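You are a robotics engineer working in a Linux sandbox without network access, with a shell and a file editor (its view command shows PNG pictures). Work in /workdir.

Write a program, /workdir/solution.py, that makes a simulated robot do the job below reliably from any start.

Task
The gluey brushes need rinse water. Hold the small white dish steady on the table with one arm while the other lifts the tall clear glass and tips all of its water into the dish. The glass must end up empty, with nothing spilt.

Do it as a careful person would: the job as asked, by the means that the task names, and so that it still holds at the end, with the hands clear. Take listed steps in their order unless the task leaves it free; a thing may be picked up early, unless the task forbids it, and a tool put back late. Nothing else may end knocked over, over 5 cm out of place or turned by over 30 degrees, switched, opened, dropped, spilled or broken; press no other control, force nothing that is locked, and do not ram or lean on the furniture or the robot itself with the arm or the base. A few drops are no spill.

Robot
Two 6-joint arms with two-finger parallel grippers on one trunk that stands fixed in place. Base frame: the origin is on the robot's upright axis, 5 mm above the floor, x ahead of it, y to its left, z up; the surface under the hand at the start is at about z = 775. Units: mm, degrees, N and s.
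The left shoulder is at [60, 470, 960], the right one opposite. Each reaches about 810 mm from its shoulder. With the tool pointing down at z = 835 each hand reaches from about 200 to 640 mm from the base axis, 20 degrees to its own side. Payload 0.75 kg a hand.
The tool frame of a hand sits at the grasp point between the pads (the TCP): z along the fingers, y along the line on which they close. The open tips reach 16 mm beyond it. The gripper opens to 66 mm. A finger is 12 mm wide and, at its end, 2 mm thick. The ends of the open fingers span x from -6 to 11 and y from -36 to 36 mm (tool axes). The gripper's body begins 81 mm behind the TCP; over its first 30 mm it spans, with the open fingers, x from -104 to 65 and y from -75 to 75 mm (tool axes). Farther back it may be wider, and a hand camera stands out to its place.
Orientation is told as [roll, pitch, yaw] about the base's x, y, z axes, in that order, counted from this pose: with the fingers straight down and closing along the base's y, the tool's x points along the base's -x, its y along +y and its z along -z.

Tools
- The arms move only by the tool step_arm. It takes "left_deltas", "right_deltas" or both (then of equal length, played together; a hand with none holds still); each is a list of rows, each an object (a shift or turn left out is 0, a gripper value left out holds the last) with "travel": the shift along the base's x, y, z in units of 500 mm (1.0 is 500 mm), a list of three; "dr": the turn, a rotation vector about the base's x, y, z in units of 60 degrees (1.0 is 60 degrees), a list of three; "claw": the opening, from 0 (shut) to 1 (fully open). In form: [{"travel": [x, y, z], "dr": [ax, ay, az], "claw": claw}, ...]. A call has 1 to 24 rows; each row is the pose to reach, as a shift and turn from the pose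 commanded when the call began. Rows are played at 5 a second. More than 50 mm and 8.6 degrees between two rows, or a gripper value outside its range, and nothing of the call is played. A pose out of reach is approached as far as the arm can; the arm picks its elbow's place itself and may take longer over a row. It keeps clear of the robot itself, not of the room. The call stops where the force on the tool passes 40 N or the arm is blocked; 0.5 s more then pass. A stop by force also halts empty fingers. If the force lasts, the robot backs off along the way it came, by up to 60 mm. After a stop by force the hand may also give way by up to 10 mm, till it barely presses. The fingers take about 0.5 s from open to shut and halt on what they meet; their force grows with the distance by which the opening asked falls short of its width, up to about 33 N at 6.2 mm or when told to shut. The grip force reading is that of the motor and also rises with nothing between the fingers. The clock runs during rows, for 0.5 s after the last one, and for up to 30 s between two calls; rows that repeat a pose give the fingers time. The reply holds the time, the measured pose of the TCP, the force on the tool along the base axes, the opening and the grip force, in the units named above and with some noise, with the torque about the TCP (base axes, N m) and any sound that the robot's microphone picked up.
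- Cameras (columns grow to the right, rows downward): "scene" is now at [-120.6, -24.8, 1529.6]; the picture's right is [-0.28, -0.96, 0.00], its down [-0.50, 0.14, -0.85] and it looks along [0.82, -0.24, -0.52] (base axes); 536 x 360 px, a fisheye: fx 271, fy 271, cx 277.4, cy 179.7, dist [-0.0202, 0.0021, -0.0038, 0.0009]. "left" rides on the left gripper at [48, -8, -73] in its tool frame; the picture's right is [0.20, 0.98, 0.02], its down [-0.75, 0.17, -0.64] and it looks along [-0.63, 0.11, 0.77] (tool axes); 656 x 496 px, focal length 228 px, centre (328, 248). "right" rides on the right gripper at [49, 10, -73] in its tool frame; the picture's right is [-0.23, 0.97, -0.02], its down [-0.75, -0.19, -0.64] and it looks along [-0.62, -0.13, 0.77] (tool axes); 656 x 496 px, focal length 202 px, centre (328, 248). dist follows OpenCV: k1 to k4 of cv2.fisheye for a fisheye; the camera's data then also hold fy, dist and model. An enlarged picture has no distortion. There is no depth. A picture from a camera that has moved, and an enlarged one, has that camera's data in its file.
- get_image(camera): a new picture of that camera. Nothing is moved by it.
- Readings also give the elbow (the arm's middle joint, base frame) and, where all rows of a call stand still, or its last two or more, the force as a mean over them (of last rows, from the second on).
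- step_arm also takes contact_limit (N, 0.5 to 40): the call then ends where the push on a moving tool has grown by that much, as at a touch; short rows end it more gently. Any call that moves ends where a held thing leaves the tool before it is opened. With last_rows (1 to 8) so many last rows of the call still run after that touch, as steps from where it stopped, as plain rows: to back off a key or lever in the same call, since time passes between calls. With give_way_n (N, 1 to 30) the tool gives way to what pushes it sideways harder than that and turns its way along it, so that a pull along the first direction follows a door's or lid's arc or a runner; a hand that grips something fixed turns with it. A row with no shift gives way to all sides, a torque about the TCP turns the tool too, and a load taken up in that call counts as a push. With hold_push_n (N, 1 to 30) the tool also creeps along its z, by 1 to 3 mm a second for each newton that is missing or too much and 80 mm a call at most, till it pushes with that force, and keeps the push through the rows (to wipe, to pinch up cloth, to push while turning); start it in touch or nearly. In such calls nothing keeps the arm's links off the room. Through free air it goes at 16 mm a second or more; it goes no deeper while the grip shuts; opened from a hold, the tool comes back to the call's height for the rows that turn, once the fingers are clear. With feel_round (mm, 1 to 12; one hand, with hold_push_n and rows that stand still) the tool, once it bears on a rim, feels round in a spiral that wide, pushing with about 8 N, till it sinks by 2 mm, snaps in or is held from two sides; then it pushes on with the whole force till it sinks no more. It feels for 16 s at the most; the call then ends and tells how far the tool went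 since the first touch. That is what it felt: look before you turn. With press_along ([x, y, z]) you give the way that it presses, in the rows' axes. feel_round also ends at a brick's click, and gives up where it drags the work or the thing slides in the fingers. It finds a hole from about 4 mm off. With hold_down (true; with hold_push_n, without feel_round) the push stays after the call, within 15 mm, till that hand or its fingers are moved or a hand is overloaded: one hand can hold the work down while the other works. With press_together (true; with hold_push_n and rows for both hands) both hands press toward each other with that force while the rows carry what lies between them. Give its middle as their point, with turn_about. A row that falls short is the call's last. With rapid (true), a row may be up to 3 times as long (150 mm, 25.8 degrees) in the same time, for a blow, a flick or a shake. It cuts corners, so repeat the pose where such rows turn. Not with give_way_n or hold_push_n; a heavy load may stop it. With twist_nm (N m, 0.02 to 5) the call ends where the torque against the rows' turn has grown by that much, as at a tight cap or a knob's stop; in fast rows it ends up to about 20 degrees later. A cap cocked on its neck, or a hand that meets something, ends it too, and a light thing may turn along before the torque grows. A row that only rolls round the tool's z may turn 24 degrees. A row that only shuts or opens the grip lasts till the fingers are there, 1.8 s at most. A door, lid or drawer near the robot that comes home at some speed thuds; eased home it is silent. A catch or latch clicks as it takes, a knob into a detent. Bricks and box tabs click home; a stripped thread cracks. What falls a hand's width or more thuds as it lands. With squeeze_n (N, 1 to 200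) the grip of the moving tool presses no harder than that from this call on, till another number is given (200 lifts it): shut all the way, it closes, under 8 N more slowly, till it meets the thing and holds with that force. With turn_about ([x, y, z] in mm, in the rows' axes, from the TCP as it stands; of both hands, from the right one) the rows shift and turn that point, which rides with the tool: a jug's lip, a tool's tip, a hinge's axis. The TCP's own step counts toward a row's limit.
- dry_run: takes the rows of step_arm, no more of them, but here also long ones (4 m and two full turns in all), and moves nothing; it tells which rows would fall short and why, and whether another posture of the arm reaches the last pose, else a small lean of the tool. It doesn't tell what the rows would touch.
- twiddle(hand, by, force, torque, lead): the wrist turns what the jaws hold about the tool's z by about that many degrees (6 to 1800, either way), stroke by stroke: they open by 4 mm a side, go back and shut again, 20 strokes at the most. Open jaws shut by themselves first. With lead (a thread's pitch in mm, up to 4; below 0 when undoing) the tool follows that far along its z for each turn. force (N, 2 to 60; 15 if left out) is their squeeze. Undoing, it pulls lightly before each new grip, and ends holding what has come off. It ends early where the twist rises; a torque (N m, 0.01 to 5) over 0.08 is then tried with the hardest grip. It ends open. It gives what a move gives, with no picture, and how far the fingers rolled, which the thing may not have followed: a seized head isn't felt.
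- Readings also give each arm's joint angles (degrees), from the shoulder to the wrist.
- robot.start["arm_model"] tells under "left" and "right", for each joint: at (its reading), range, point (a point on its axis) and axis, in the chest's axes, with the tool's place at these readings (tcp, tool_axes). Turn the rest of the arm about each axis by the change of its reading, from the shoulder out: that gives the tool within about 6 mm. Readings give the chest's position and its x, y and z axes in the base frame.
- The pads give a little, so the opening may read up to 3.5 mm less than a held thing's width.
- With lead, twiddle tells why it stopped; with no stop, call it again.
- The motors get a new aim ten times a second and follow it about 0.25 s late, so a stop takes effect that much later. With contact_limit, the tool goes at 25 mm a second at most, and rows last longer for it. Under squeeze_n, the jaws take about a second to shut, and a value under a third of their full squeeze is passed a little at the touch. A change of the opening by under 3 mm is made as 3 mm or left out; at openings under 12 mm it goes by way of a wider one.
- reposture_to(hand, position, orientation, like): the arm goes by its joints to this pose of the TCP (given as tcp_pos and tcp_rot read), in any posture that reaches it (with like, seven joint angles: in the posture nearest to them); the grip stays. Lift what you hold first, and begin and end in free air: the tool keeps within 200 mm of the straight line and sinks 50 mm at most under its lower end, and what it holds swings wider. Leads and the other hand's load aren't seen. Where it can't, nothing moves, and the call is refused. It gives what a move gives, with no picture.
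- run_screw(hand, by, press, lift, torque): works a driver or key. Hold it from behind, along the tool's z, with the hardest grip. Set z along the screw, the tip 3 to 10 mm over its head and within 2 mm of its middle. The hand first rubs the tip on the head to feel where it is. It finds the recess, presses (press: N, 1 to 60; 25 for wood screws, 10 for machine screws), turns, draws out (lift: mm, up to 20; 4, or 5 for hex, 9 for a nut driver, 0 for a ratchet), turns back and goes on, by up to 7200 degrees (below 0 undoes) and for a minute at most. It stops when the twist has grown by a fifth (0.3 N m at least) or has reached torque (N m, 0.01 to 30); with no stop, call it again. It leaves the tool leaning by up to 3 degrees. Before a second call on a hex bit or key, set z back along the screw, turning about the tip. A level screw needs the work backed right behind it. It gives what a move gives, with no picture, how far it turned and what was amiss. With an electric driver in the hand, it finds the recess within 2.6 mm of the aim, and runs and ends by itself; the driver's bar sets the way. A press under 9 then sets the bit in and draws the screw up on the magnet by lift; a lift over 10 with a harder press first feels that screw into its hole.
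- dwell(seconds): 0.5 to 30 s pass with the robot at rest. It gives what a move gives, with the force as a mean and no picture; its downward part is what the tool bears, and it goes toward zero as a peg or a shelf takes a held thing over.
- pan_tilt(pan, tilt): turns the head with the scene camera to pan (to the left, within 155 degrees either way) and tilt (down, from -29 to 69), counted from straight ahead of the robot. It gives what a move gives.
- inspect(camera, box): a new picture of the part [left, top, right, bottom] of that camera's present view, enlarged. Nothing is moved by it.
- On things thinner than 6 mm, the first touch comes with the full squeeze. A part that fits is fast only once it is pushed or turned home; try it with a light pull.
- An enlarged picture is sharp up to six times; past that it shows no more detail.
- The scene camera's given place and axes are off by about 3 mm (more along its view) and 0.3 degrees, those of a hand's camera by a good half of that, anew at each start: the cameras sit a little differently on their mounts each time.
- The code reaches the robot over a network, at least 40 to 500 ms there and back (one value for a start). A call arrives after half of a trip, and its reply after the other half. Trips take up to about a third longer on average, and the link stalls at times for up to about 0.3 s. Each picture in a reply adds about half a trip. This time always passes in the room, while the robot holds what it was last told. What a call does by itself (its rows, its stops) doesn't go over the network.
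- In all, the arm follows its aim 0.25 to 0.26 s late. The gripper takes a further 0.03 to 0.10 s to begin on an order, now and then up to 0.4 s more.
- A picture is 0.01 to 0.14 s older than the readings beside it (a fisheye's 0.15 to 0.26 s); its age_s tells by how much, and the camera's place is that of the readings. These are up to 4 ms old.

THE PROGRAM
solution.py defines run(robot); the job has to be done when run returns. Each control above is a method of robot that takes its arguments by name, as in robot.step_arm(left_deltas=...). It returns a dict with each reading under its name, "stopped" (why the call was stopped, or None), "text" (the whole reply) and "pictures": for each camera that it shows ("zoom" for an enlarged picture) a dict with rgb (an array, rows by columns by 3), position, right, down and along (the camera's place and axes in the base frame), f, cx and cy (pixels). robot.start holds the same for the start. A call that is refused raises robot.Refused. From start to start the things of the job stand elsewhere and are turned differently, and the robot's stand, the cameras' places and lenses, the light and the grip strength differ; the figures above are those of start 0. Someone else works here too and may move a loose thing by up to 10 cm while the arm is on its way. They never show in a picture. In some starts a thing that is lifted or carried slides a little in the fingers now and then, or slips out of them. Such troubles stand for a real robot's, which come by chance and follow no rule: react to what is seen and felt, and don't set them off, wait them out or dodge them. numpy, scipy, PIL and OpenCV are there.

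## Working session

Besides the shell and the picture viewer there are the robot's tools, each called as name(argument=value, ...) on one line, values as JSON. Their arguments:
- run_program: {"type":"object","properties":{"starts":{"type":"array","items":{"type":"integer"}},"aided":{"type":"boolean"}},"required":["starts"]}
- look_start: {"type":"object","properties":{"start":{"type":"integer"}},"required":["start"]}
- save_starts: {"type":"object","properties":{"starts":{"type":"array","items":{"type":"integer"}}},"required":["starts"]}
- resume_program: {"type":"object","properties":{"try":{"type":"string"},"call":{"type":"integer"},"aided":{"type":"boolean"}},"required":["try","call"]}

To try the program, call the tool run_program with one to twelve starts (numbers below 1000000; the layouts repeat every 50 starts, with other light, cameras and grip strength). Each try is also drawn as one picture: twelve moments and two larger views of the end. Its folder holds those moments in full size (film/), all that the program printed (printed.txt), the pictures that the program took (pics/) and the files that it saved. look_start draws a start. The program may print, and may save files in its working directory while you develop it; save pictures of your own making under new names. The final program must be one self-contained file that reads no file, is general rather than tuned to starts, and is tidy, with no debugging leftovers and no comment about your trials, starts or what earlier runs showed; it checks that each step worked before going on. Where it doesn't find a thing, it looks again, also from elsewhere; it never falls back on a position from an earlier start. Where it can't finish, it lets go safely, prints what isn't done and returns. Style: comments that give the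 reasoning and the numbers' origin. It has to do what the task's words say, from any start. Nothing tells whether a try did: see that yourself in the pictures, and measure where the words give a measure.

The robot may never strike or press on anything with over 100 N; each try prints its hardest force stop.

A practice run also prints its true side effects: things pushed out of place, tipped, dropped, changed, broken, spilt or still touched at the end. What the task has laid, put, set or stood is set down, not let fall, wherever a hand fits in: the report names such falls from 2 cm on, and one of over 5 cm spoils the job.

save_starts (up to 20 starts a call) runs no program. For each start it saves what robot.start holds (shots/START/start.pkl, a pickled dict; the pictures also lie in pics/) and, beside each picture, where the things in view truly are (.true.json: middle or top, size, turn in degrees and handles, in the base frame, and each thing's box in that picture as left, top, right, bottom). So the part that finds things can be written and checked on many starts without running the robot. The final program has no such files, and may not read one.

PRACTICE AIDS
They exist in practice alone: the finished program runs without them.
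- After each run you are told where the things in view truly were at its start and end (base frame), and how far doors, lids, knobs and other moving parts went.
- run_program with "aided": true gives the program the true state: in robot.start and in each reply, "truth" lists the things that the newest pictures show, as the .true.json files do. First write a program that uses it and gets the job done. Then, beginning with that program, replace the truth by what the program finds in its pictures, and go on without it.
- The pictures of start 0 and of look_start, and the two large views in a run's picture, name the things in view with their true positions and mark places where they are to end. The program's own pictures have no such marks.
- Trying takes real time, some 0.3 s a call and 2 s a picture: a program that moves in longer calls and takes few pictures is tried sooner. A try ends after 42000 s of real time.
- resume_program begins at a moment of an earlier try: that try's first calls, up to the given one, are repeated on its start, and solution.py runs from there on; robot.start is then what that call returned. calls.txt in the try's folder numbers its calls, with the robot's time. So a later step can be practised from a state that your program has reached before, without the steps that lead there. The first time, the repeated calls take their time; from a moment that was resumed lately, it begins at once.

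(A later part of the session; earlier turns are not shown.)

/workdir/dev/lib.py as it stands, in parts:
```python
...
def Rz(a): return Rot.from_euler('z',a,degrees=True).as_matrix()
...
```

run_program(starts=[0,1,2,3,5,6], aided=true)

```text
start 0: the program ran to its end; ended at 107 s after 85 calls; force stops 2, the hardest at 40 N; side effects: none; picture: runs/006_start0/film.png
truly, at the start (base frame, mm): tall glass middle [410.0, 122.0, 850.0], turned -63.0 degrees; small dish middle [373.0, -145.0, 790.0], turned 79.0 degrees; soft mop brush middle [528.0, -324.0, 783.0], turned -170.0 degrees; heart stamp middle [595.0, -290.0, 799.0], turned -149.0 degrees; jar lid middle [660.0, -193.0, 798.0], turned -65.0 degrees
truly, at the end (base frame, mm): tall glass middle [410.0, 122.0, 850.0], turned -63.0 degrees; small dish middle [373.0, -145.0, 790.0], turned 79.0 degrees; kitchen scale tare button middle [534.0, 77.0, 794.0], slid to -0.0 (shut 0.0, open 2.0); jar lid middle [660.0, -193.0, 798.0], turned -65.0 degrees; heart stamp middle [595.0, -290.0, 799.0], turned -149.0 degrees; empty jar middle [660.0, -193.0, 788.0], turned -65.0 degrees; soft mop brush middle [528.0, -324.0, 783.0], turned -170.0 degrees; dial middle [710.0, -1.0, 823.0], turned to 0.0 degrees (shut 0.0, open 355.0); kitchen timer middle [710.0, -1.0, 792.0], turned -61.0 degrees; jar lid middle [742.0, -88.0, 802.0], turned -57.0 degrees; jar lid middle [742.0, -140.0, 802.0], turned -32.0 degrees; kitchen scale middle [614.0, 141.0, 784.0], turned -84.0 degrees; star stamp middle [709.0, -266.0, 799.0], turned -40.0 degrees; ring stamp middle [645.0, -355.0, 799.0], turned -20.0 degrees; wooden jar tray middle [769.0, -140.0, 784.0], turned -90.0 degrees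; jar lid middle [796.0, -88.0, 802.0], turned -132.0 degrees
truly, parts that move: desk fan vanes turns from 0 (shut) to 180 (open) degrees: 0 at the start, 0 to 0 on the way, 0 at the end; desk fan speed dial turns from 0 (shut) to 120 (open) degrees: 0 at the start, 0 to 0 on the way, 0 at the end; dial turns from 0 (shut) to 355 (open) degrees: 0 at the start, 0 to 0 on the way, 0 at the end; kitchen scale tare button slides from 0 (shut) to 2 (open) mm: -0 at the start, -0 to -0 on the way, -0 at the end
m and 93.0 degrees; another posture of the arm reaches the last 
STOPPED stopped in row 4 (left hand): the force on the tool passed its limit at 40 N (the readings are from after the stop); the commanded pose is now the measured one time: 61.9
left_tcp_pos: [799.8, 417.9, 911.6]
left_tcp_rot: [54.8, -9.4, -65.7]
left_ft_force: [-34.6, 7.4, 1.0]
left_ft_torque: [0.0, -0.33, -0.21]
left_opening: 65.9
left_gripper_force: 0.0
left_joint angles: [9.9, 62.2, 0.0, 32.1, -36.8, 39.8, -32.0]
left_elbow: [348.9, 419.0, 1047.1]
right_tcp_pos: [351.1, -399.4, 1061.1]
right_tcp_rot: [17.7, -16.4, -33.9]
right_ft_force: [0.1, 1.9, -0.5]
right_ft_torque: [-0.09, -0.1, -0.03]
right_opening: 65.9
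right_gripper_force: 0.0
right_joint angles: [13.3, -26.7, 0.0, 118.8, 0.6, 63.9, 44.3]
right_elbow: [-19.1, -488.9, 1255.0]
left joints allow a turn about the tool's z of: [140.0, -200.0]
chest position: [0.0, -0.0, 960.0]
chest axes: [[1.0, 0.0, -0.0001], [0.0, 1.0, 0.0], [0.0001, 0.0, 1.0]]
head pan, tilt: [-16.0, 31.3]
stops so far: 1, the hardest at 40 N
stopped in row 4 (left hand): the force on the tool passed its limit at 40 N (the readings are from after the stop); the commanded pose is now the measured one
STOPPED stopped in row 5 (left hand): the force on the tool passed its limit at 40 N (the readings are from after the stop); the commanded pose is now the measured one time: 63.6
left_tcp_pos: [803.3, 433.3, 889.1]
left_tcp_rot: [53.8, -5.3, -65.4]
left_ft_force: [17.0, -3.1, 1.2]
left_ft_torque: [-0.02, 0.38, 0.26]
left_opening: 65.9
left_gripper_force: 0.1
left_joint angles: [9.0, 67.6, 0.0, 24.8, -35.8, 43.4, -37.3]
left_elbow: [356.0, 423.0, 1019.0]
left hand out of reach, approached as far as the arm can: row 4 (row 4: joint 2 at its end (1 is at the shoulder); short by 9.0 mm and 1.0 degrees)
right_tcp_pos: [351.1, -399.3, 1061.1]
right_tcp_rot: [17.7, -16.4, -33.9]
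right_ft_force: [-0.5, 1.6, -0.5]
right_ft_torque: [-0.05, -0.12, -0.05]
right_opening: 65.9
right_gripper_force: 0.1
right_joint angles: [13.3, -26.7, 0.0, 118.8, 0.7, 63.9, 44.3]
right_elbow: [-19.1, -488.9, 1255.0]
left joints allow a turn about the tool's z of: [130.0, -210.0]
chest position: [0.0, -0.0, 960.0]
chest axes: [[1.0, 0.0, 0.0], [0.0, 1.0, 0.0], [0.0, 0.0, 1.0]]
head pan, tilt: [-16.0, 31.3]
stops so far: 2, the hardest at 40 N
stopped in row 5 (left hand): the force on the tool passed its limit at 40 N (the readings are from after the stop); the commanded pose is now the measured one

start 1: the program ran to its end; ended at 94 s after 85 calls; force stops 0; side effects: none; picture: runs/006_start1/film.png
truly, at the start (base frame, mm): tall glass middle [443.0, 172.0, 847.0], turned 57.0 degrees; small dish middle [428.0, -126.0, 787.0], turned -151.0 degrees; soft mop brush middle [624.0, -158.0, 780.0], turned -174.0 degrees; ring stamp middle [682.0, -219.0, 797.0], turned -107.0 degrees
truly, at the end (base frame, mm): tall glass middle [443.0, 172.0, 847.0], turned 57.0 degrees; small dish middle [428.0, -126.0, 787.0], turned -151.0 degrees; soft mop brush middle [624.0, -158.0, 780.0], turned -174.0 degrees; ring stamp middle [682.0, -219.0, 797.0], turned -107.0 degrees; heart stamp middle [720.0, -114.0, 797.0], turned -142.0 degrees; jar lid middle [757.0, -34.0, 795.0], turned -99.0 degrees; kitchen scale tare button middle [625.0, 240.0, 791.0], slid to -0.0 (shut 0.0, open 2.0); star stamp middle [798.0, -103.0, 797.0], turned -126.0 degrees; dial middle [734.0, 171.0, 820.0], turned to 0.0 degrees (shut 0.0, open 355.0); kitchen timer middle [734.0, 171.0, 789.0], turned -29.0 degrees; kitchen scale middle [700.0, 310.0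, 781.0], turned -80.0 degrees; pad lid middle [801.0, -307.0, 787.0], turned -83.0 degrees; mini stamp pad middle [801.0, -307.0, 783.0], turned -83.0 degrees; jar lid middle [864.0, -19.0, 799.0], turned -122.0 degrees
truly, parts that move: kitchen scale tare button slides from 0 (shut) to 2 (open) mm: -0 at the start, -0 to -0 on the way, -0 at the end; dial turns from 0 (shut) to 355 (open) degrees: 0 at the start, 0 to 0 on the way, 0 at the end; desk fan vanes turns from 0 (shut) to 180 (open) degrees: 0 at the start, 0 to 0 on the way, 0 at the end; desk fan speed dial turns from 0 (shut) to 120 (open) degrees: 0 at the start, 0 to 0 on the way, 0 at the end
row 1: the arm can't take that pose from this posture; short by 368.0 mm and 93.0 degrees; another posture of the arm reaches the last 
12 -45 180 wrist 144 [ 31.2  27.7 161.5 116.2 -73.8   8.5] left hand would fall short: row 1 (row 1: the arm can't take that pose from this posture; short by 380.0 mm and 93.0 degrees; another posture of the arm reaches the last 
25 0 380 wrist 199 [-42.   14.  152.9  -0.  -51.9   0. ] every row is in reach
25 0 350 wrist 169 [-42.   12.1 158.8   0.  -55.9   0. ] every row is in reach
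25 0 320 wrist 139 [-42.   10.7 164.7  -0.  -60.4   0. ] every row is in reach
25 0 290 wrist 109 [-42.   10.3 170.4  -0.  -65.7   0. ] every row is in reach
25 0 260 wrist 79 [-42.   11.6 176.1  -0.  -72.7  -0. ] every row is in reach
25 0 220 wrist 39 [-42.   22.5 183.5   0.  -91.    0. ] every row is in reach
25 0 180 wrist 1 [ 138.    97.7  188.6   -0.   -41.3 -180. ] every row is in reach
25 -25 380 wrist 229 [-22.4  16.2 146.8  52.2 -53.6 -14.8] every row is in reach
25 -25 350 wrist 201 [-19.6  14.1 152.5  53.2 -56.4 -11.8] every row is in reach
25 -25 320 wrist 174 [-15.8  12.4 157.9  55.3 -59.2  -8.8] every row is in reach
25 -25 290 wrist 147 [-10.6  11.  163.   58.9 -61.8  -5.6] every row is in reach
25 -25 260 wrist 123 [ -3.3  10.3 167.8  64.5 -64.2  -1.9] every row is in reach
25 -25 220 wrist 95 [ 12.   10.6 173.1  77.3 -65.8   3.9] every row is in reach
25 -25 180 wrist 78 [ 36.4  11.6 176.2  99.7 -63.4   8.6] every row is in reach
25 -45 380 wrist 283 [-15.   20.7 135.6  84.2 -60.  -26.1] every row is in reach
25 -45 350 wrist 256 [-12.   18.4 141.2  85.3 -61.5 -22.5] every row is in reach
25 -45 320 wrist 231 [ -8.3  16.3 146.4  87.2 -62.9 -19.1] every row is in reach
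25 -45 290 wrist 206 [ -3.6  14.5 151.4  90.1 -64.2 -15.6] every row is in reach
25 -45 260 wrist 184 [  2.2  13.  155.9  94.4 -65.3 -12.3] left hand would fall short: row 1 (row 1: the arm can't take that pose from this posture; short by 361.0 mm and 93.0 degrees; another posture of the arm reaches the last 
25 -45 220 wrist 158 [ 12.4  11.5 161.  102.7 -66.4  -8.1] left hand would fall short: row 1 (row 1: the arm can't take that pose from this posture; short by 368.0 mm and 93.0 degrees; another posture of the arm reaches the last 
25 -45 180 wrist 138 [ 26.   10.7 164.8 114.8 -66.8  -4.5] left hand would fall short: row 1 (row 1: the arm can't take that pose from this posture; short by 380.0 mm and 93.0 degrees; another posture of the arm reaches the last

start 2: the program ran to its end; ended at 85 s after 85 calls; force stops 0; side effects: none; picture: runs/006_start2/film.png
truly, at the start (base frame, mm): tall glass middle [394.0, 107.0, 857.0], turned 48.0 degrees; small dish middle [444.0, -87.0, 797.0], turned -167.0 degrees; soft mop brush middle [632.0, -247.0, 790.0], turned -165.0 degrees; heart stamp middle [684.0, -193.0, 807.0], turned -50.0 degrees
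truly, at the end (base frame, mm): tall glass middle [394.0, 107.0, 857.0], turned 48.0 degrees; small dish middle [444.0, -87.0, 797.0], turned -167.0 degrees; heart stamp middle [684.0, -193.0, 807.0], turned -50.0 degrees; soft mop brush middle [632.0, -247.0, 790.0], turned -165.0 degrees; jar lid middle [749.0, -101.0, 806.0], turned -66.0 degrees; dial middle [713.0, 67.0, 830.0], turned to 0.0 degrees (shut 0.0, open 355.0); kitchen timer middle [713.0, 67.0, 800.0], turned -117.0 degrees; ring stamp middle [745.0, -270.0, 807.0], turned -41.0 degrees; kitchen scale tare button middle [613.0, 194.0, 802.0], slid to -0.0 (shut 0.0, open 2.0); star stamp middle [827.0, -234.0, 807.0], turned -19.0 degrees; jar lid middle [852.0, -55.0, 810.0], turned -117.0 degrees; jar lid middle [837.0, 19.0, 810.0], turned -67.0 degrees; red flake jar middle [837.0, 19.0, 800.0], turned -67.0 degrees; kitchen scale middle [707.0, 234.0, 791.0], turned -99.0 degrees; wooden jar tray middle [859.0, 3.0, 791.0], turned -125.0 degrees
truly, parts that move: kitchen scale tare button slides from 0 (shut) to 2 (open) mm: -0 at the start, -0 to -0 on the way, -0 at the end; dial turns from 0 (shut) to 355 (open) degrees: 0 at the start, 0 to 0 on the way, 0 at the end; desk fan vanes turns from 0 (shut) to 180 (open) degrees: 0 at the start, 0 to 0 on the way, 0 at the end; desk fan speed dial turns from 0 (shut) to 120 (open) degrees: 0 at the start, 0 to 0 on the way, 0 at the end
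m can't take that pose from this posture; short by 358.0 mm and 93.0 degrees; another posture of the arm reaches the last 
12 -45 260 wrist 184 [  6.7  26.5 154.1  93.5 -78.    0.7] left hand would fall short: row 1 (row 1: the arm can't take that pose from this posture; short by 361.0 mm and 93.0 degrees; another posture of the arm reaches the last 
12 -45 220 wrist 161 [ 17.4  27.  158.5 103.2 -76.7   5.5] left hand would fall short: row 1 (row 1: the arm can't take that pose from this posture; short by 369.0 mm and 93.0 degrees; another posture of the arm reaches the last 
12 -45 180 wrist 144 [ 31.2  27.7 161.5 116.2 -73.8   8.5] left hand would fall short: row 1 (row 1: the arm can't take that pose from this posture; short by 380.0 mm and 93.0 degrees; another posture of the arm reaches the last 
25 0 380 wrist 199 [-42.   14.  152.9  -0.  -51.9   0. ] every row is in reach
25 0 350 wrist 169 [-42.   12.1 158.8   0.  -55.9   0. ] every row is in reach
25 0 320 wrist 139 [-42.   10.7 164.7  -0.  -60.4   0. ] every row is in reach
25 0 290 wrist 109 [-42.   10.3 170.4  -0.  -65.7   0. ] every row is in reach
25 0 260 wrist 79 [-42.   11.6 176.1  -0.  -72.7  -0. ] every row is in reach
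25 0 220 wrist 39 [-42.   22.5 183.5   0.  -91.    0. ] every row is in reach
25 0 180 wrist 1 [ 138.    97.7  188.6   -0.   -41.3 -180. ] every row is in reach
25 -25 380 wrist 229 [-22.4  16.2 146.8  52.2 -53.6 -14.8] every row is in reach
25 -25 350 wrist 201 [-19.6  14.1 152.5  53.2 -56.4 -11.8] every row is in reach
25 -25 320 wrist 174 [-15.8  12.4 157.9  55.3 -59.2  -8.8] every row is in reach
25 -25 290 wrist 147 [-10.6  11.  163.   58.9 -61.8  -5.6] every row is in reach
25 -25 260 wrist 123 [ -3.3  10.3 167.8  64.5 -64.2  -1.9] every row is in reach
25 -25 220 wrist 95 [ 12.   10.6 173.1  77.3 -65.8   3.9] every row is in reach
25 -25 180 wrist 78 [ 36.4  11.6 176.2  99.7 -63.4   8.6] every row is in reach
25 -45 380 wrist 283 [-15.   20.7 135.6  84.2 -60.  -26.1] every row is in reach
25 -45 350 wrist 256 [-12.   18.4 141.2  85.3 -61.5 -22.5] every row is in reach
25 -45 320 wrist 231 [ -8.3  16.3 146.4  87.2 -62.9 -19.1] every row is in reach
25 -45 290 wrist 206 [ -3.6  14.5 151.4  90.1 -64.2 -15.6] every row is in reach
25 -45 260 wrist 184 [  2.2  13.  155.9  94.4 -65.3 -12.3] every row is in reach
25 -45 220 wrist 158 [ 12.4  11.5 161.  102.7 -66.4  -8.1] every row is in reach
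25 -45 180 wrist 138 [ 26.   10.7 164.8 114.8 -66.8  -4.5] every row is in reach

start 3: the program ran to its end; ended at 97 s after 85 calls; force stops 0; side effects: none; picture: runs/006_start3/film.png
truly, at the start (base frame, mm): tall glass middle [467.0, 55.0, 856.0], turned 107.0 degrees; small dish middle [375.0, -135.0, 796.0], turned 120.0 degrees; soft mop brush middle [550.0, -203.0, 789.0], turned -4.0 degrees; ring stamp middle [607.0, -275.0, 806.0], turned -94.0 degrees; heart stamp middle [633.0, -155.0, 806.0], turned -71.0 degrees; jar lid middle [663.0, -74.0, 804.0], turned -93.0 degrees
truly, at the end (base frame, mm): tall glass middle [467.0, 55.0, 856.0], turned 107.0 degrees; small dish middle [375.0, -135.0, 796.0], turned 120.0 degrees; soft mop brush middle [550.0, -203.0, 789.0], turned -4.0 degrees; heart stamp middle [633.0, -155.0, 806.0], turned -71.0 degrees; jar lid middle [663.0, -74.0, 804.0], turned -93.0 degrees; ring stamp middle [607.0, -275.0, 806.0], turned -94.0 degrees; dial middle [639.0, 91.0, 829.0], turned to 0.0 degrees (shut 0.0, open 355.0); kitchen timer middle [639.0, 91.0, 798.0], turned -23.0 degrees; kitchen scale middle [602.0, 269.0, 790.0], turned -85.0 degrees; jar lid middle [813.0, -51.0, 808.0], turned -116.0 degrees; jar lid middle [797.0, 23.0, 808.0], turned -66.0 degrees; pad lid middle [745.0, -332.0, 796.0], turned -77.0 degrees; mini stamp pad middle [745.0, -332.0, 792.0], turned -77.0 degrees; wooden jar tray middle [819.0, 7.0, 790.0], turned -124.0 degrees; jar lid middle [842.0, -8.0, 808.0], turned -141.0 degrees; blister tray middle [789.0, -324.0, 792.0], turned -76.0 degrees
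truly, parts that move: dial turns from 0 (shut) to 355 (open) degrees: 0 at the start, 0 to 0 on the way, 0 at the end; desk fan vanes turns from 0 (shut) to 180 (open) degrees: 0 at the start, 0 to 0 on the way, 0 at the end; desk fan speed dial turns from 0 (shut) to 120 (open) degrees: 0 at the start, 0 to 0 on the way, 0 at the end
m can't take that pose from this posture; short by 360.0 mm and 94.0 degrees; another posture of the arm reaches the last 
12 -45 260 wrist 184 [  6.7  26.5 154.1  93.5 -78.    0.7] left hand would fall short: row 1 (row 1: the arm can't take that pose from this posture; short by 363.0 mm and 94.0 degrees; another posture of the arm reaches the last 
12 -45 220 wrist 161 [ 17.4  27.  158.5 103.2 -76.7   5.5] left hand would fall short: row 1 (row 1: the arm can't take that pose from this posture; short by 370.0 mm and 94.0 degrees; another posture of the arm reaches the last 
12 -45 180 wrist 144 [ 31.2  27.7 161.5 116.2 -73.8   8.5] left hand would fall short: row 1 (row 1: the arm can't take that pose from this posture; short by 382.0 mm and 94.0 degrees; another posture of the arm reaches the last 
25 0 380 wrist 199 [-42.   14.  152.9  -0.  -51.9   0. ] every row is in reach
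25 0 350 wrist 169 [-42.   12.1 158.8   0.  -55.9   0. ] every row is in reach
25 0 320 wrist 139 [-42.   10.7 164.7  -0.  -60.4   0. ] every row is in reach
25 0 290 wrist 109 [-42.   10.3 170.4  -0.  -65.7   0. ] every row is in reach
25 0 260 wrist 79 [-42.   11.6 176.1  -0.  -72.7  -0. ] every row is in reach
25 0 220 wrist 39 [-42.   22.5 183.5   0.  -91.    0. ] every row is in reach
25 0 180 wrist 1 [ 138.    97.7  188.6   -0.   -41.3 -180. ] every row is in reach
25 -25 380 wrist 229 [-22.4  16.2 146.8  52.2 -53.6 -14.8] every row is in reach
25 -25 350 wrist 201 [-19.6  14.1 152.5  53.2 -56.4 -11.8] every row is in reach
25 -25 320 wrist 174 [-15.8  12.4 157.9  55.3 -59.2  -8.8] every row is in reach
25 -25 290 wrist 147 [-10.6  11.  163.   58.9 -61.8  -5.6] every row is in reach
25 -25 260 wrist 123 [ -3.3  10.3 167.8  64.5 -64.2  -1.9] every row is in reach
25 -25 220 wrist 95 [ 12.   10.6 173.1  77.3 -65.8   3.9] every row is in reach
25 -25 180 wrist 78 [ 36.4  11.6 176.2  99.7 -63.4   8.6] every row is in reach
25 -45 380 wrist 283 [-15.   20.7 135.6  84.2 -60.  -26.1] every row is in reach
25 -45 350 wrist 256 [-12.   18.4 141.2  85.3 -61.5 -22.5] every row is in reach
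25 -45 320 wrist 231 [ -8.3  16.3 146.4  87.2 -62.9 -19.1] every row is in reach
25 -45 290 wrist 206 [ -3.6  14.5 151.4  90.1 -64.2 -15.6] every row is in reach
25 -45 260 wrist 184 [  2.2  13.  155.9  94.4 -65.3 -12.3] every row is in reach
25 -45 220 wrist 158 [ 12.4  11.5 161.  102.7 -66.4  -8.1] every row is in reach
25 -45 180 wrist 138 [ 26.   10.7 164.8 114.8 -66.8  -4.5] every row is in reach

start 5: the program ran to its end; ended at 93 s after 85 calls; force stops 1, the hardest at 40 N; side effects: none; picture: runs/006_start5/film.png
truly, at the start (base frame, mm): tall glass middle [383.0, 96.0, 861.0], turned -56.0 degrees; small dish middle [428.0, -181.0, 801.0], turned -155.0 degrees; soft mop brush middle [578.0, -313.0, 794.0], turned -4.0 degrees; jar lid middle [698.0, -181.0, 809.0], turned -70.0 degrees; ring stamp middle [670.0, -380.0, 810.0], turned -113.0 degrees; dial middle [668.0, 10.0, 834.0], turned to 0.0 degrees (shut 0.0, open 355.0); heart stamp middle [714.0, -336.0, 810.0], turned -62.0 degrees
truly, at the end (base frame, mm): tall glass middle [383.0, 96.0, 861.0], turned -56.0 degrees; small dish middle [428.0, -181.0, 801.0], turned -155.0 degrees; dial middle [668.0, 10.0, 834.0], turned to 0.0 degrees (shut 0.0, open 355.0); kitchen timer middle [668.0, 10.0, 803.0], turned -69.0 degrees; jar lid middle [698.0, -181.0, 809.0], turned -70.0 degrees; empty jar middle [698.0, -181.0, 799.0], turned -70.0 degrees; soft mop brush middle [578.0, -313.0, 794.0], turned -4.0 degrees; star stamp middle [745.0, -249.0, 810.0], turned -79.0 degrees; jar lid middle [784.0, -58.0, 813.0], turned -48.0 degrees; kitchen scale middle [633.0, 169.0, 795.0], turned -91.0 degrees; heart stamp middle [714.0, -336.0, 810.0], turned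 -62.0 degrees; ring stamp middle [670.0, -380.0, 810.0], turned -113.0 degrees; jar lid middle [798.0, -8.0, 813.0], turned -73.0 degrees; wooden jar tray middle [810.0, -65.0, 795.0], turned -106.0 degrees; jar lid middle [822.0, -123.0, 813.0], turned -98.0 degrees; jar lid middle [836.0, -73.0, 813.0], turned -123.0 degrees
truly, parts that move: dial turns from 0 (shut) to 355 (open) degrees: 0 at the start, 0 to 0 on the way, 0 at the end; desk fan vanes turns from 0 (shut) to 180 (open) degrees: 0 at the start, 0 to 0 on the way, 0 at the end; desk fan speed dial turns from 0 (shut) to 120 (open) degrees: 0 at the start, 0 to 0 on the way, 0 at the end
very row is in reach
25 -25 290 wrist 147 [-10.6  11.  163.   58.9 -61.8  -5.6] every row is in reach
25 -25 260 wrist 123 [ -3.3  10.3 167.8  64.5 -64.2  -1.9] every row is in reach
25 -25 220 wrist 95 [ 12.   10.6 173.1  77.3 -65.8   3.9] every row is in reach
25 -25 180 wrist 78 [ 36.4  11.6 176.2  99.7 -63.4   8.6] every row is in reach
25 -45 380 wrist 283 [-15.   20.7 135.6  84.2 -60.  -26.1] every row is in reach
25 -45 350 wrist 256 [-12.   18.4 141.2  85.3 -61.5 -22.5] every row is in reach
25 -45 320 wrist 231 [ -8.3  16.3 146.4  87.2 -62.9 -19.1] every row is in reach
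25 -45 290 wrist 206 [ -3.6  14.5 151.4  90.1 -64.2 -15.6] every row is in reach
25 -45 260 wrist 184 [  2.2  13.  155.9  94.4 -65.3 -12.3] left hand would fall short: row 1 (row 1: the arm can't take that pose from this posture; short by 361.0 mm and 93.0 degrees; another posture of the arm reaches the last 
25 -45 220 wrist 158 [ 12.4  11.5 161.  102.7 -66.4  -8.1] left hand would fall short: row 1 (row 1: the arm can't take that pose from this posture; short by 368.0 mm and 93.0 degrees; another posture of the arm reaches the last 
25 -45 180 wrist 138 [ 26.   10.7 164.8 114.8 -66.8  -4.5] left hand would fall short: row 1 (row 1: the arm can't take that pose from this posture; short by 380.0 mm and 93.0 degrees; another posture of the arm reaches the last 
STOPPED stopped in row 4 (left hand): the force on the tool passed its limit at 40 N (the readings are from after the stop); the commanded pose is now the measured one time: 51.7
left_tcp_pos: [802.3, 414.2, 919.6]
left_tcp_rot: [55.4, -9.8, -66.2]
left_ft_force: [-35.5, 8.4, 0.0]
left_ft_torque: [0.03, -0.35, -0.22]
left_opening: 65.9
left_gripper_force: 0.1
left_joint angles: [10.2, 62.6, 0.0, 30.1, -35.9, 40.4, -33.2]
left_elbow: [348.8, 418.0, 1045.0]
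right_tcp_pos: [351.5, -399.0, 1060.3]
right_tcp_rot: [17.3, -16.8, -33.7]
right_ft_force: [-2.4, 0.0, -2.0]
right_ft_torque: [-0.06, -0.04, 0.02]
right_opening: 65.9
right_gripper_force: 0.1
right_joint angles: [13.8, -26.5, 0.0, 118.8, -0.1, 63.8, 44.9]
right_elbow: [-18.0, -488.9, 1254.9]
left joints allow a turn about the tool's z of: [140.0, -200.0]
chest position: [-0.0, 0.1, 959.9]
chest axes: [[1.0, 0.0, 0.0], [0.0, 1.0, 0.0], [0.0, 0.0, 1.0]]
head pan, tilt: [-25.2, 59.0]
stops so far: 1, the hardest at 40 N
stopped in row 4 (left hand): the force on the tool passed its limit at 40 N (the readings are from after the stop); the commanded pose is now the measured one

start 6: the program ran to its end; ended at 108 s after 85 calls; force stops 0; side effects: none; picture: runs/006_start6/film.png
truly, at the start (base frame, mm): tall glass middle [246.0, 110.0, 857.0], turned 149.0 degrees; small dish middle [431.0, -52.0, 796.0], turned -90.0 degrees; kitchen scale tare button middle [504.0, 210.0, 801.0], slid to -0.0 (shut 0.0, open 2.0); kitchen scale middle [581.0, 277.0, 791.0], turned -81.0 degrees; soft mop brush middle [512.0, -198.0, 790.0], turned -168.0 degrees; heart stamp middle [580.0, -129.0, 806.0], turned -155.0 degrees; dial middle [683.0, 147.0, 830.0], turned to 0.0 degrees (shut 0.0, open 355.0); kitchen timer middle [683.0, 147.0, 799.0], turned -45.0 degrees; jar lid middle [614.0, -59.0, 805.0], turned -37.0 degrees
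truly, at the end (base frame, mm): tall glass middle [246.0, 110.0, 857.0], turned 149.0 degrees; small dish middle [431.0, -52.0, 796.0], turned -90.0 degrees; heart stamp middle [580.0, -129.0, 806.0], turned -155.0 degrees; soft mop brush middle [512.0, -198.0, 790.0], turned -168.0 degrees; jar lid middle [614.0, -59.0, 805.0], turned -37.0 degrees; empty jar middle [614.0, -59.0, 795.0], turned -37.0 degrees; star stamp middle [663.0, -165.0, 806.0], turned -62.0 degrees; ring stamp middle [603.0, -274.0, 806.0], turned -74.0 degrees; jar lid middle [730.0, -8.0, 809.0], turned -12.0 degrees; jar lid middle [713.0, 41.0, 809.0], turned -37.0 degrees; green flake jar middle [713.0, 41.0, 799.0], turned -37.0 degrees; kitchen scale tare button middle [504.0, 210.0, 801.0], slid to -0.0 (shut 0.0, open 2.0); kitchen scale middle [581.0, 277.0, 791.0], turned -81.0 degrees; wooden jar tray middle [756.0, 1.0, 791.0], turned -70.0 degrees; dial middle [683.0, 147.0, 830.0], turned to 0.0 degrees (shut 0.0, open 355.0); pad lid middle [703.0, -330.0, 797.0], turned -78.0 degrees
truly, parts that move: kitchen scale tare button slides from 0 (shut) to 2 (open) mm: -0 at the start, -0 to -0 on the way, -0 at the end; dial turns from 0 (shut) to 355 (open) degrees: 0 at the start, 0 to 0 on the way, 0 at the end; desk fan vanes turns from 0 (shut) to 180 (open) degrees: 0 at the start, 0 to 0 on the way, 0 at the end; desk fan speed dial turns from 0 (shut) to 120 (open) degrees: 0 at the start, 0 to 0 on the way, 0 at the end
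ery row is in reach
25 0 290 wrist 109 [-42.   10.3 170.4  -0.  -65.7   0. ] every row is in reach
25 0 260 wrist 79 [-42.   11.6 176.1  -0.  -72.7  -0. ] left hand would fall short: row 1 (row 1: the arm would meet the robot's body; short by 16.0 mm and 2.0 degrees; no clear posture reaches the last pose from here; it does
25 0 220 wrist 39 [-42.   22.5 183.5   0.  -91.    0. ] left hand would fall short: row 1 (row 1: the arm would meet the robot's body; short by 114.0 mm and 15.0 degrees; no clear posture reaches the last pose from here; it do
25 0 180 wrist 1 [ 138.    97.7  188.6   -0.   -41.3 -180. ] left hand would fall short: row 1 (row 1: the arm would meet the robot's body; short by 152.0 mm and 20.0 degrees; no clear posture reaches the last pose from here)
25 -25 380 wrist 229 [-22.4  16.2 146.8  52.2 -53.6 -14.8] every row is in reach
25 -25 350 wrist 201 [-19.6  14.1 152.5  53.2 -56.4 -11.8] every row is in reach
25 -25 320 wrist 174 [-15.8  12.4 157.9  55.3 -59.2  -8.8] every row is in reach
25 -25 290 wrist 147 [-10.6  11.  163.   58.9 -61.8  -5.6] every row is in reach
25 -25 260 wrist 123 [ -3.3  10.3 167.8  64.5 -64.2  -1.9] every row is in reach
25 -25 220 wrist 95 [ 12.   10.6 173.1  77.3 -65.8   3.9] left hand would fall short: row 1 (row 1: the arm would meet the robot's body; short by 4.0 mm and 1.0 degrees; no clear posture reaches the last pose from here; it does 
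25 -25 180 wrist 78 [ 36.4  11.6 176.2  99.7 -63.4   8.6] left hand would fall short: row 1 (row 1: the arm would meet the robot's body; short by 76.0 mm and 14.0 degrees; no clear posture reaches the last pose from here)
25 -45 380 wrist 283 [-15.   20.7 135.6  84.2 -60.  -26.1] every row is in reach
25 -45 350 wrist 256 [-12.   18.4 141.2  85.3 -61.5 -22.5] every row is in reach
25 -45 320 wrist 231 [ -8.3  16.3 146.4  87.2 -62.9 -19.1] every row is in reach
25 -45 290 wrist 206 [ -3.6  14.5 151.4  90.1 -64.2 -15.6] every row is in reach
25 -45 260 wrist 184 [  2.2  13.  155.9  94.4 -65.3 -12.3] every row is in reach
25 -45 220 wrist 158 [ 12.4  11.5 161.  102.7 -66.4  -8.1] left hand would fall short: row 1 (row 1: the arm would meet the robot's body; short by 18.0 mm and 5.0 degrees; no clear posture reaches the last pose from here; it does
25 -45 180 wrist 138 [ 26.   10.7 164.8 114.8 -66.8  -4.5] left hand would fall short: row 1 (row 1: the arm would meet the robot's body; short by 69.0 mm and 18.0 degrees; no clear posture reaches the last pose from here; it doe
```

```bash
cd /workdir/dev && for s in 0 6; do grep wrist ../runs/006_start$s/printed.txt | head -21 | sed 's/left hand would fall short: row 1 (row 1://' | cut -c1-130; done; cat > a.py <<'E'
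from lib import *
import sys
np.set_printoptions(precision=1,suppress=True,linewidth=170,sign=' ',floatmode='fixed')
D=pickle.load(open('../runs/006_start0/fric.pkl','rb'))
for h,c0,c1,a0,a1,P,R in D:
    if h=='left': print(h[0],'cmd',c1,'dir',''.join('+' if x>0.5 else '-' if x<-0.5 else '0' for x in c1-c0),'act-cmd',a1-c1)
E
python3 a.py
```

```text
12 0 380 wrist 184 [-42.   26.5 154.1  -0.  -78.6  -0. ]  joint 4, 6 at its end (1 is at the shoulder); short by 117.0 mm and 15.0
12 0 350 wrist 154 [-42.   27.2 159.7   0.  -84.9   0. ]  joint 4, 6 at its end (1 is at the shoulder); short by 104.0 mm and 13.0
12 0 320 wrist 124 [-42.   29.4 165.1   0.  -92.5   0. ]  joint 4, 6 at its end (1 is at the shoulder); short by 103.0 mm and 13.0
12 0 290 wrist 94 [ -42.    34.   170.2   -0.  -102.2   -0. ]  joint 4, 6 at its end (1 is at the shoulder); short by 92.0 mm and 
12 0 260 wrist 64 [ -42.    43.   174.8    0.  -115.8    0. ]  joint 4, 6 at its end (1 is at the shoulder); short by 92.0 mm and 
12 0 220 wrist 24 [ -42.    67.3  179.4    0.  -144.7    0. ]  joint 4, 6 at its end (1 is at the shoulder); short by 92.0 mm and 
12 0 180 wrist 16 [138.   75.  179.9 180.   -3.1   0. ] every row is in reach
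12 -25 380 wrist 219 [-19.8  27.  147.4  48.2 -74.2  -4.3] every row is in reach
12 -25 350 wrist 191 [-16.4  26.5 152.7  50.7 -77.5  -0.6]  the arm can't take that pose from this posture; short by 358.0 mm and 
12 -25 320 wrist 165 [-11.9  26.8 157.8  54.4 -80.6   3.8]  the arm can't take that pose from this posture; short by 357.0 mm and 
12 -25 290 wrist 140 [ -5.7  28.  162.4  59.8 -83.1   9.2]  the arm can't take that pose from this posture; short by 357.0 mm and 
12 -25 260 wrist 117 [  3.   30.2 166.4  67.5 -84.1  15.7]  the arm can't take that pose from this posture; short by 360.0 mm and 
12 -25 220 wrist 93 [ 20.7  34.3 170.4  82.8 -80.1  25.1]  the arm can't take that pose from this posture; short by 367.0 mm and 7
12 -25 180 wrist 83 [ 46.1  36.8 172.1 104.7 -68.4  28.6]  the arm can't take that pose from this posture; short by 379.0 mm and 7
12 -45 380 wrist 278 [-12.2  29.6 135.3  78.4 -74.5 -15.1]  the arm can't take that pose from this posture; short by 365.0 mm and 
12 -45 350 wrist 253 [ -8.8  28.2 140.6  80.7 -75.9 -11.3]  the arm can't take that pose from this posture; short by 360.0 mm and 
12 -45 320 wrist 228 [ -4.7  27.3 145.5  83.9 -77.1  -7.3]  the arm can't take that pose from this posture; short by 358.0 mm and 
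12 -45 290 wrist 205 [  0.4  26.7 150.1  88.1 -77.9  -3.3]  the arm can't take that pose from this posture; short by 358.0 mm and 
12 -45 260 wrist 184 [  6.7  26.5 154.1  93.5 -78.    0.7]  the arm can't take that pose from this posture; short by 361.0 mm and 
12 -45 220 wrist 161 [ 17.4  27.  158.5 103.2 -76.7   5.5]  the arm can't take that pose from this posture; short by 368.0 mm and 
12 -45 180 wrist 144 [ 31.2  27.7 161.5 116.2 -73.8   8.5]  the arm can't take that pose from this posture; short by 380.0 mm and 
12 0 380 wrist 184 [-42.   26.5 154.1  -0.  -78.6  -0. ] every row is in reach
12 0 350 wrist 154 [-42.   27.2 159.7   0.  -84.9   0. ] every row is in reach
12 0 320 wrist 124 [-42.   29.4 165.1   0.  -92.5   0. ] every row is in reach
12 0 290 wrist 94 [ -42.    34.   170.2   -0.  -102.2   -0. ]  the arm would meet the robot's body; short by 67.0 mm and 9.0 degre
12 0 260 wrist 64 [ -42.    43.   174.8    0.  -115.8    0. ]  the arm would meet the robot's body; short by 92.0 mm and 12.0 degr
12 0 220 wrist 24 [ -42.    67.3  179.4    0.  -144.7    0. ]  the arm would meet the robot's body; short by 133.0 mm and 17.0 deg
12 0 180 wrist 16 [138.   75.  179.9 180.   -3.1   0. ]  the arm would meet the robot's body; short by 159.0 mm and 20.0 degrees; 
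12 -25 380 wrist 219 [-19.8  27.  147.4  48.2 -74.2  -4.3] every row is in reach
12 -25 350 wrist 191 [-16.4  26.5 152.7  50.7 -77.5  -0.6] every row is in reach
12 -25 320 wrist 165 [-11.9  26.8 157.8  54.4 -80.6   3.8] every row is in reach
12 -25 290 wrist 140 [ -5.7  28.  162.4  59.8 -83.1   9.2] every row is in reach
12 -25 260 wrist 117 [  3.   30.2 166.4  67.5 -84.1  15.7]  the arm would meet the robot's body; short by 31.0 mm and 6.0 degrees;
12 -25 220 wrist 93 [ 20.7  34.3 170.4  82.8 -80.1  25.1]  the arm would meet the robot's body; short by 78.0 mm and 15.0 degrees;
12 -25 180 wrist 83 [ 46.1  36.8 172.1 104.7 -68.4  28.6]  the arm would meet the robot's body; short by 94.0 mm and 18.0 degrees;
12 -45 380 wrist 278 [-12.2  29.6 135.3  78.4 -74.5 -15.1] every row is in reach
12 -45 350 wrist 253 [ -8.8  28.2 140.6  80.7 -75.9 -11.3] every row is in reach
12 -45 320 wrist 228 [ -4.7  27.3 145.5  83.9 -77.1  -7.3] every row is in reach
12 -45 290 wrist 205 [  0.4  26.7 150.1  88.1 -77.9  -3.3] every row is in reach
12 -45 260 wrist 184 [  6.7  26.5 154.1  93.5 -78.    0.7] every row is in reach
12 -45 220 wrist 161 [ 17.4  27.  158.5 103.2 -76.7   5.5]  the arm would meet the robot's body; short by 42.0 mm and 10.0 degrees
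12 -45 180 wrist 144 [ 31.2  27.7 161.5 116.2 -73.8   8.5]  the arm would meet the robot's body; short by 87.0 mm and 21.0 degrees
l cmd [-11.6 -28.4 128.2  -0.0  35.2   0.0] dir +-+0-+ act-cmd [ 0.6  1.3 -1.4 -1.9  1.9  2.2]
l cmd [  6.2   7.5 138.3   0.0 -43.8  -0.0] dir +++0-0 act-cmd [ -9.7 -20.7  -6.7 -13.6  46.0  14.0]
l cmd [  7.9  13.1 159.0  -0.0 -70.0   0.0] dir +++0-0 act-cmd [-11.3 -26.2 -25.7 -18.7  70.9  18.9]
l cmd [  9.9   7.1 156.0   3.0 -67.0   3.0] dir +--+++ act-cmd [-12.4 -20.3 -26.5 -19.7  67.9  19.2]
l cmd [  7.9  13.1 159.0  -0.0 -70.0   0.0] dir -++--- act-cmd [-11.2 -26.2 -25.7 -20.6  70.7  20.9]
l cmd [  5.9   7.1 162.0  -3.0 -73.0  -3.0] dir --+--- act-cmd [-10.4 -24.8 -26.7 -22.0  70.9  25.2]
l cmd [  7.9  13.1 159.0  -0.0 -70.0   0.0] dir ++-+++ act-cmd [-11.5 -26.8 -24.6 -22.5  70.2  23.0]
l cmd [  3.4  23.4 130.7   0.0 -52.1  -0.0] dir -+-0+0 act-cmd [ -6.4 -12.2 -25.5 -43.1  58.5  45.2]
l cmd [  5.4  17.4 127.7   3.0 -49.1   3.0] dir +--+++ act-cmd [ -7.8  -6.2 -29.5 -25.8  58.4  27.5]
l cmd [  3.4  23.4 130.7   0.0 -52.1  -0.0] dir -++--- act-cmd [ -6.3 -12.0 -26.9 -43.1  59.2  45.7]
l cmd [  1.4  17.4 133.7  -3.0 -55.1  -3.0] dir --+--- act-cmd [ -5.6  -8.9 -28.0 -63.3  59.7  67.8]
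l cmd [  3.4  23.4 130.7   0.0 -52.1  -0.0] dir ++-+++ act-cmd [ -6.6 -12.1 -26.0 -40.4  58.9  42.8]
l cmd [  4.5  39.1  96.3   0.0 -33.4  60.0] dir ++-0++ act-cmd [-12.5   1.8 -39.5  41.5  66.4 -41.2]
l cmd [  6.5  33.1  93.3   3.0 -30.4  63.0] dir +--+++ act-cmd [-13.7   7.8 -47.2  38.3  67.4 -35.8]
l cmd [  4.5  39.1  96.3   0.0 -33.4  60.0] dir -++--- act-cmd [-12.5   2.3 -40.1  42.3  66.5 -41.8]
l cmd [  2.5  33.1  99.3  -3.0 -36.4  57.0] dir --+--- act-cmd [-11.8   5.7 -42.5  45.9  68.5 -43.9]
l cmd [  4.5  39.1  96.3   0.0 -33.4  60.0] dir ++-+++ act-cmd [-12.8   1.8 -39.4  42.3  66.3 -41.7]
l cmd [  3.9  55.3  62.5   0.0 -15.8  90.0] dir -+-0++ act-cmd [-12.5   8.5 -46.7  35.9  63.4 -46.6]
l cmd [  5.9  49.3  59.5   3.0 -12.8  93.0] dir +--+++ act-cmd [-14.0  14.7 -45.6  32.7  61.0 -48.4]
l cmd [  3.9  55.3  62.5   0.0 -15.8  90.0] dir -++--- act-cmd [-13.4   8.9 -31.5  36.9  56.0 -56.5]
l cmd [  1.9  49.3  65.5  -3.0 -18.8  87.0] dir --+--- act-cmd [-11.8  12.9 -33.4  39.8  58.6 -55.0]
l cmd [  3.9  55.3  62.5   0.0 -15.8  90.0] dir ++-+++ act-cmd [-12.9  12.3 -37.7  35.8  59.2 -52.7]
l cmd [-11.6 -28.4 128.2  -0.0  35.2   0.0] dir --+0+- act-cmd [ -1.6  15.1 -15.8 -27.3  19.7   4.3]
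l cmd [ -9.6 -34.4 125.2   3.0  38.2   3.0] dir +--+++ act-cmd [ -2.9  15.2 -16.0 -24.4  20.7  -0.2]
l cmd [-11.6 -28.4 128.2  -0.0  35.2   0.0] dir -++--- act-cmd [ -1.5  13.3 -16.0 -27.0  20.0   4.1]
l cmd [-13.6 -34.4 131.2  -3.0  32.2  -3.0] dir --+--- act-cmd [ -0.9  15.1 -14.2 -30.2  18.1   8.6]
l cmd [-11.6 -28.4 128.2  -0.0  35.2   0.0] dir ++-+++ act-cmd [ -1.8  13.1 -14.8 -27.4  19.2   3.9]
```

```bash
cd /workdir/dev && cat > a.py <<'E'
from lib import *
import sys
np.set_printoptions(precision=1,suppress=True,linewidth=170,sign=' ',floatmode='fixed')
for s in (0,1,2,3,5,6):
    D=pickle.load(open(f'../runs/006_start{s}/fric.pkl','rb'))
    L=pickle.load(open(f'../runs/006_start{s}/log.pkl','rb'))
    print(s,L[0]['left_tcp_rot'],L[0]['right_tcp_rot'])
    for k,(h,c0,c1,a0,a1,P,R) in enumerate(D):
        if k<3 or (s==6 and (8<k<23 or k>37)): print(' ',h[0],'cmd',c1,'dir',''.join('+' if x>0.5 else '-' if x<-0.5 else '0' for x in c1-c0),'act-cmd',a1-c1,[l[:150] for l in L[k+1]['text'].split('\n') if 'row' in l])
E
python3 a.py
```

```text
0 [0.5, 0.4, -0.1] [-0.5, 0.5, 0.1]
  l cmd [-11.6 -28.4 128.2  -0.0  35.2   0.0] dir +-+0-+ act-cmd [ 0.6  1.3 -1.4 -1.9  1.9  2.2] []
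  r cmd [ 13.6 -27.6 120.0  -0.0  62.6  45.0] dir --+0-- act-cmd [-0.1  1.0 -1.2  0.4  1.3 -0.4] []
  l cmd [  6.2   7.5 138.3   0.0 -43.8  -0.0] dir +++0-0 act-cmd [ -9.7 -20.7  -6.7 -13.6  46.0  14.0] ["left hand out of reach, approached as far as the arm can: row 11 (row 11: the arm can't take that pose from this posture; short by 11.0 mm and 2.0 deg"]
1 [0.5, 0.3, -0.1] [-0.6, 0.3, -0.1]
  l cmd [-11.6 -28.4 128.2  -0.0  35.2   0.0] dir +-+0-+ act-cmd [ 0.4  1.1 -1.3 -1.8  1.9  1.7] []
  r cmd [ 13.6 -27.6 120.0  -0.0  62.6  45.0] dir --+0-- act-cmd [ 0.1  0.6 -1.1  0.0  1.2 -0.1] []
  l cmd [  6.2   7.5 138.3   0.0 -43.8  -0.0] dir +++0-0 act-cmd [ -9.9 -20.8  -6.2 -14.0  45.2  14.3] ["left hand out of reach, approached as far as the arm can: row 11 (row 11: the arm can't take that pose from this posture; short by 11.0 mm and 2.0 deg"]
2 [0.5, 0.4, -0.1] [-0.6, 0.4, 0.0]
  l cmd [-11.6 -28.4 128.2  -0.0  35.2   0.0] dir +-+0-+ act-cmd [ 0.7  1.0 -1.2 -2.0  1.7  2.2] []
  r cmd [ 13.6 -27.6 120.0  -0.0  62.6  45.0] dir --+0-- act-cmd [ 0.0  1.2 -1.5  0.2  1.5 -0.4] []
  l cmd [  6.2   7.5 138.3   0.0 -43.8  -0.0] dir +++0-0 act-cmd [ -9.8 -20.6  -6.6 -11.9  45.9  12.1] ["left hand out of reach, approached as far as the arm can: row 11 (row 11: the arm can't take that pose from this posture; short by 12.0 mm and 2.0 deg"]
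3 [-1.3, 1.7, 0.0] [-0.5, 0.5, 0.0]
  l cmd [-11.6 -28.4 128.2  -0.0  35.2   0.0] dir --+0-- act-cmd [ 0.8  1.6 -1.8 -2.0  2.7  2.2] []
  r cmd [ 13.6 -27.6 120.0  -0.0  62.6  45.0] dir --+0-+ act-cmd [ 0.0  0.8 -0.9  0.1  1.4 -0.2] []
  l cmd [  6.2   7.5 138.3   0.0 -43.8  -0.0] dir +++0-0 act-cmd [ -9.4 -19.7  -7.0 -17.7  45.4  18.3] ["left hand out of reach, approached as far as the arm can: row 11 (row 11: the arm can't take that pose from this posture; short by 5.0 mm and 1.0 degr"]
5 [0.7, 0.3, 0.0] [-0.4, 0.5, 0.0]
  l cmd [-11.6 -28.4 128.2  -0.0  35.2   0.0] dir +-+0-+ act-cmd [ 0.2  1.0 -1.6 -1.1  1.9  1.1] []
  r cmd [ 13.6 -27.6 120.0  -0.0  62.6  45.0] dir --+0-+ act-cmd [ 0.2  1.1 -1.3 -0.1  1.3 -0.1] []
  l cmd [  6.2   7.5 138.3   0.0 -43.8  -0.0] dir +++0-0 act-cmd [ -9.6 -20.9  -6.7 -14.7  45.8  15.1] ["left hand out of reach, approached as far as the arm can: row 11 (row 11: the arm can't take that pose from this posture; short by 10.0 mm and 2.0 deg"]
6 [0.5, 0.6, 0.0] [-0.7, 0.3, 0.2]
  l cmd [-11.6 -28.4 128.2  -0.0  35.2   0.0] dir +-+0-+ act-cmd [ 0.5  1.2 -1.4 -1.5  1.7  1.7] []
  r cmd [ 13.6 -27.6 120.0  -0.0  62.6  45.0] dir --+0-- act-cmd [ 0.1  1.0 -1.5  0.0  1.4 -0.2] []
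  l cmd [  6.2   7.5 138.3   0.0 -43.8  -0.0] dir +++0-0 act-cmd [ 0.1 -1.3 -0.4  0.6  1.9 -0.3] []
  l cmd [  5.4  17.4 127.7   3.0 -49.1   3.0] dir +--+++ act-cmd [-0.0  1.3  0.6  0.3  0.8 -0.5] []
  l cmd [  3.4  23.4 130.7   0.0 -52.1  -0.0] dir -++--- act-cmd [ 0.3 -0.9 -0.2  0.7  1.0 -0.1] []
  l cmd [  1.4  17.4 133.7  -3.0 -55.1  -3.0] dir --+--- act-cmd [ 0.5  0.9 -0.3  0.8  1.5 -0.1] []
  l cmd [  3.4  23.4 130.7   0.0 -52.1  -0.0] dir ++-+++ act-cmd [ 0.1 -1.3  0.8  0.7  1.1 -0.6] []
  l cmd [  4.5  39.1  96.3   0.0 -33.4  60.0] dir ++-0++ act-cmd [ 0.0 -0.8  1.0  1.0  0.9 -0.9] []
  l cmd [  6.5  33.1  93.3   3.0 -30.4  63.0] dir +--+++ act-cmd [-0.1  1.7  0.7  0.6  1.3 -0.8] []
  l cmd [  4.5  39.1  96.3   0.0 -33.4  60.0] dir -++--- act-cmd [ 0.2 -0.7 -0.2  0.8  1.5 -0.1] []
  l cmd [  2.5  33.1  99.3  -3.0 -36.4  57.0] dir --+--- act-cmd [ 0.4  1.8 -0.3  1.3  1.7 -0.3] []
  l cmd [  4.5  39.1  96.3   0.0 -33.4  60.0] dir ++-+++ act-cmd [ 0.0 -0.8  0.9  0.8  1.0 -0.9] []
  l cmd [  3.9  55.3  62.5   0.0 -15.8  90.0] dir -+-0++ act-cmd [ 0.2 -0.5  1.0  1.5  1.2 -1.6] []
  l cmd [  5.9  49.3  59.5   3.0 -12.8  93.0] dir +--+++ act-cmd [ 0.1  2.7  0.2  2.3  1.5 -2.0] []
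  l cmd [  3.9  55.3  62.5   0.0 -15.8  90.0] dir -++--- act-cmd [ 0.1 -0.5  0.4  0.4  1.1  0.1] []
  l cmd [  1.9  49.3  65.5  -3.0 -18.8  87.0] dir --+--- act-cmd [ 0.3  2.2  0.2  1.1  1.5 -0.7] []
  l cmd [  3.9  55.3  62.5   0.0 -15.8  90.0] dir ++-+++ act-cmd [ 0.0 -0.2  0.6  2.4  1.1 -2.4] []
  r cmd [43.5 22.7 87.2 -0.0 45.1 90.0] dir -+-0+0 act-cmd [ 0.1 -0.6  0.8 -0.4  0.5  0.1] []
  r cmd [ 45.5  16.7  84.2   3.0  48.1  93.0] dir +--+++ act-cmd [ 0.2  2.0  0.2 -1.0  0.7  0.5] []
  r cmd [43.5 22.7 87.2 -0.0 45.1 90.0] dir -++--- act-cmd [ 0.1 -0.7 -0.2  0.0  0.9  0.1] []
  r cmd [41.5 16.7 90.2 -3.0 42.1 87.0] dir --+--- act-cmd [ 0.0  1.8 -0.5 -0.1  0.9 -0.1] []
  r cmd [43.5 22.7 87.2 -0.0 45.1 90.0] dir ++-+++ act-cmd [-0.1 -0.4  0.4 -0.7  0.7 -0.0] []
```

```bash
cd /workdir/dev && cat > a.py <<'E'
from lib import *
import os
for s in range(40):
    t=json.load(open(f'../shots/{s}/pics/000_scene.true.json'))['things']
    T={x['name']:x for x in t}; d=np.array(T['small dish']['centre']); g=np.array(T['tall glass']['centre']); z0=T['small dish']['foot_top_z'][0]
    az=np.degrees(np.arctan2(d[1]-470,d[0]-60)); b=az+85
    o=[]
    for x in t:
        v=Rz(-b)@(np.array(x['centre'])-d)
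        if x['name'] not in('small dish','tall glass') and v[0]<230 and -110<v[1]<220: o.append(f"{x['name'][:13]}({v[0]:.0f},{v[1]:.0f},h{x['foot_top_z'][1]-z0:.0f})")
    v=Rz(-b)@(g-d)
    print(s,f"DL {np.hypot(d[0]-60,d[1]-470):.0f} DR {np.hypot(d[0]-60,d[1]+470):.0f} GL {np.hypot(g[0]-60,g[1]-470):.0f} b {b:.0f} G({v[0]:.0f},{v[1]:.0f})",*o)
E
python3 a.py
```

```text
0 DL 690 DR 451 GL 494 b 22 G(134,234)
1 DL 700 DR 504 GL 485 b 27 G(147,260)
2 DL 677 DR 542 GL 493 b 30 G(52,193)
3 DL 682 DR 460 GL 581 b 23 G(158,140)
4 DL 661 DR 418 GL 593 b 18 G(203,125) soft mop brus(190,-101,h21)
5 DL 748 DR 468 GL 494 b 24 G(74,271)Traceback (most recent call last):
  File "/workdir/dev/a.py", line 10, in <module>
    if x['name'] not in('small dish','tall glass') and v[0]<230 and -110<v[1]<220: o.append(f"{x['name'][:13]}({v[0]:.0f},{v[1]:.0f},h{x['foot_top_z'][1]-z0:.0f})")
                                                                                                                                       ~^^^^^^^^^^^^^^
KeyError: 'foot_top_z'
```

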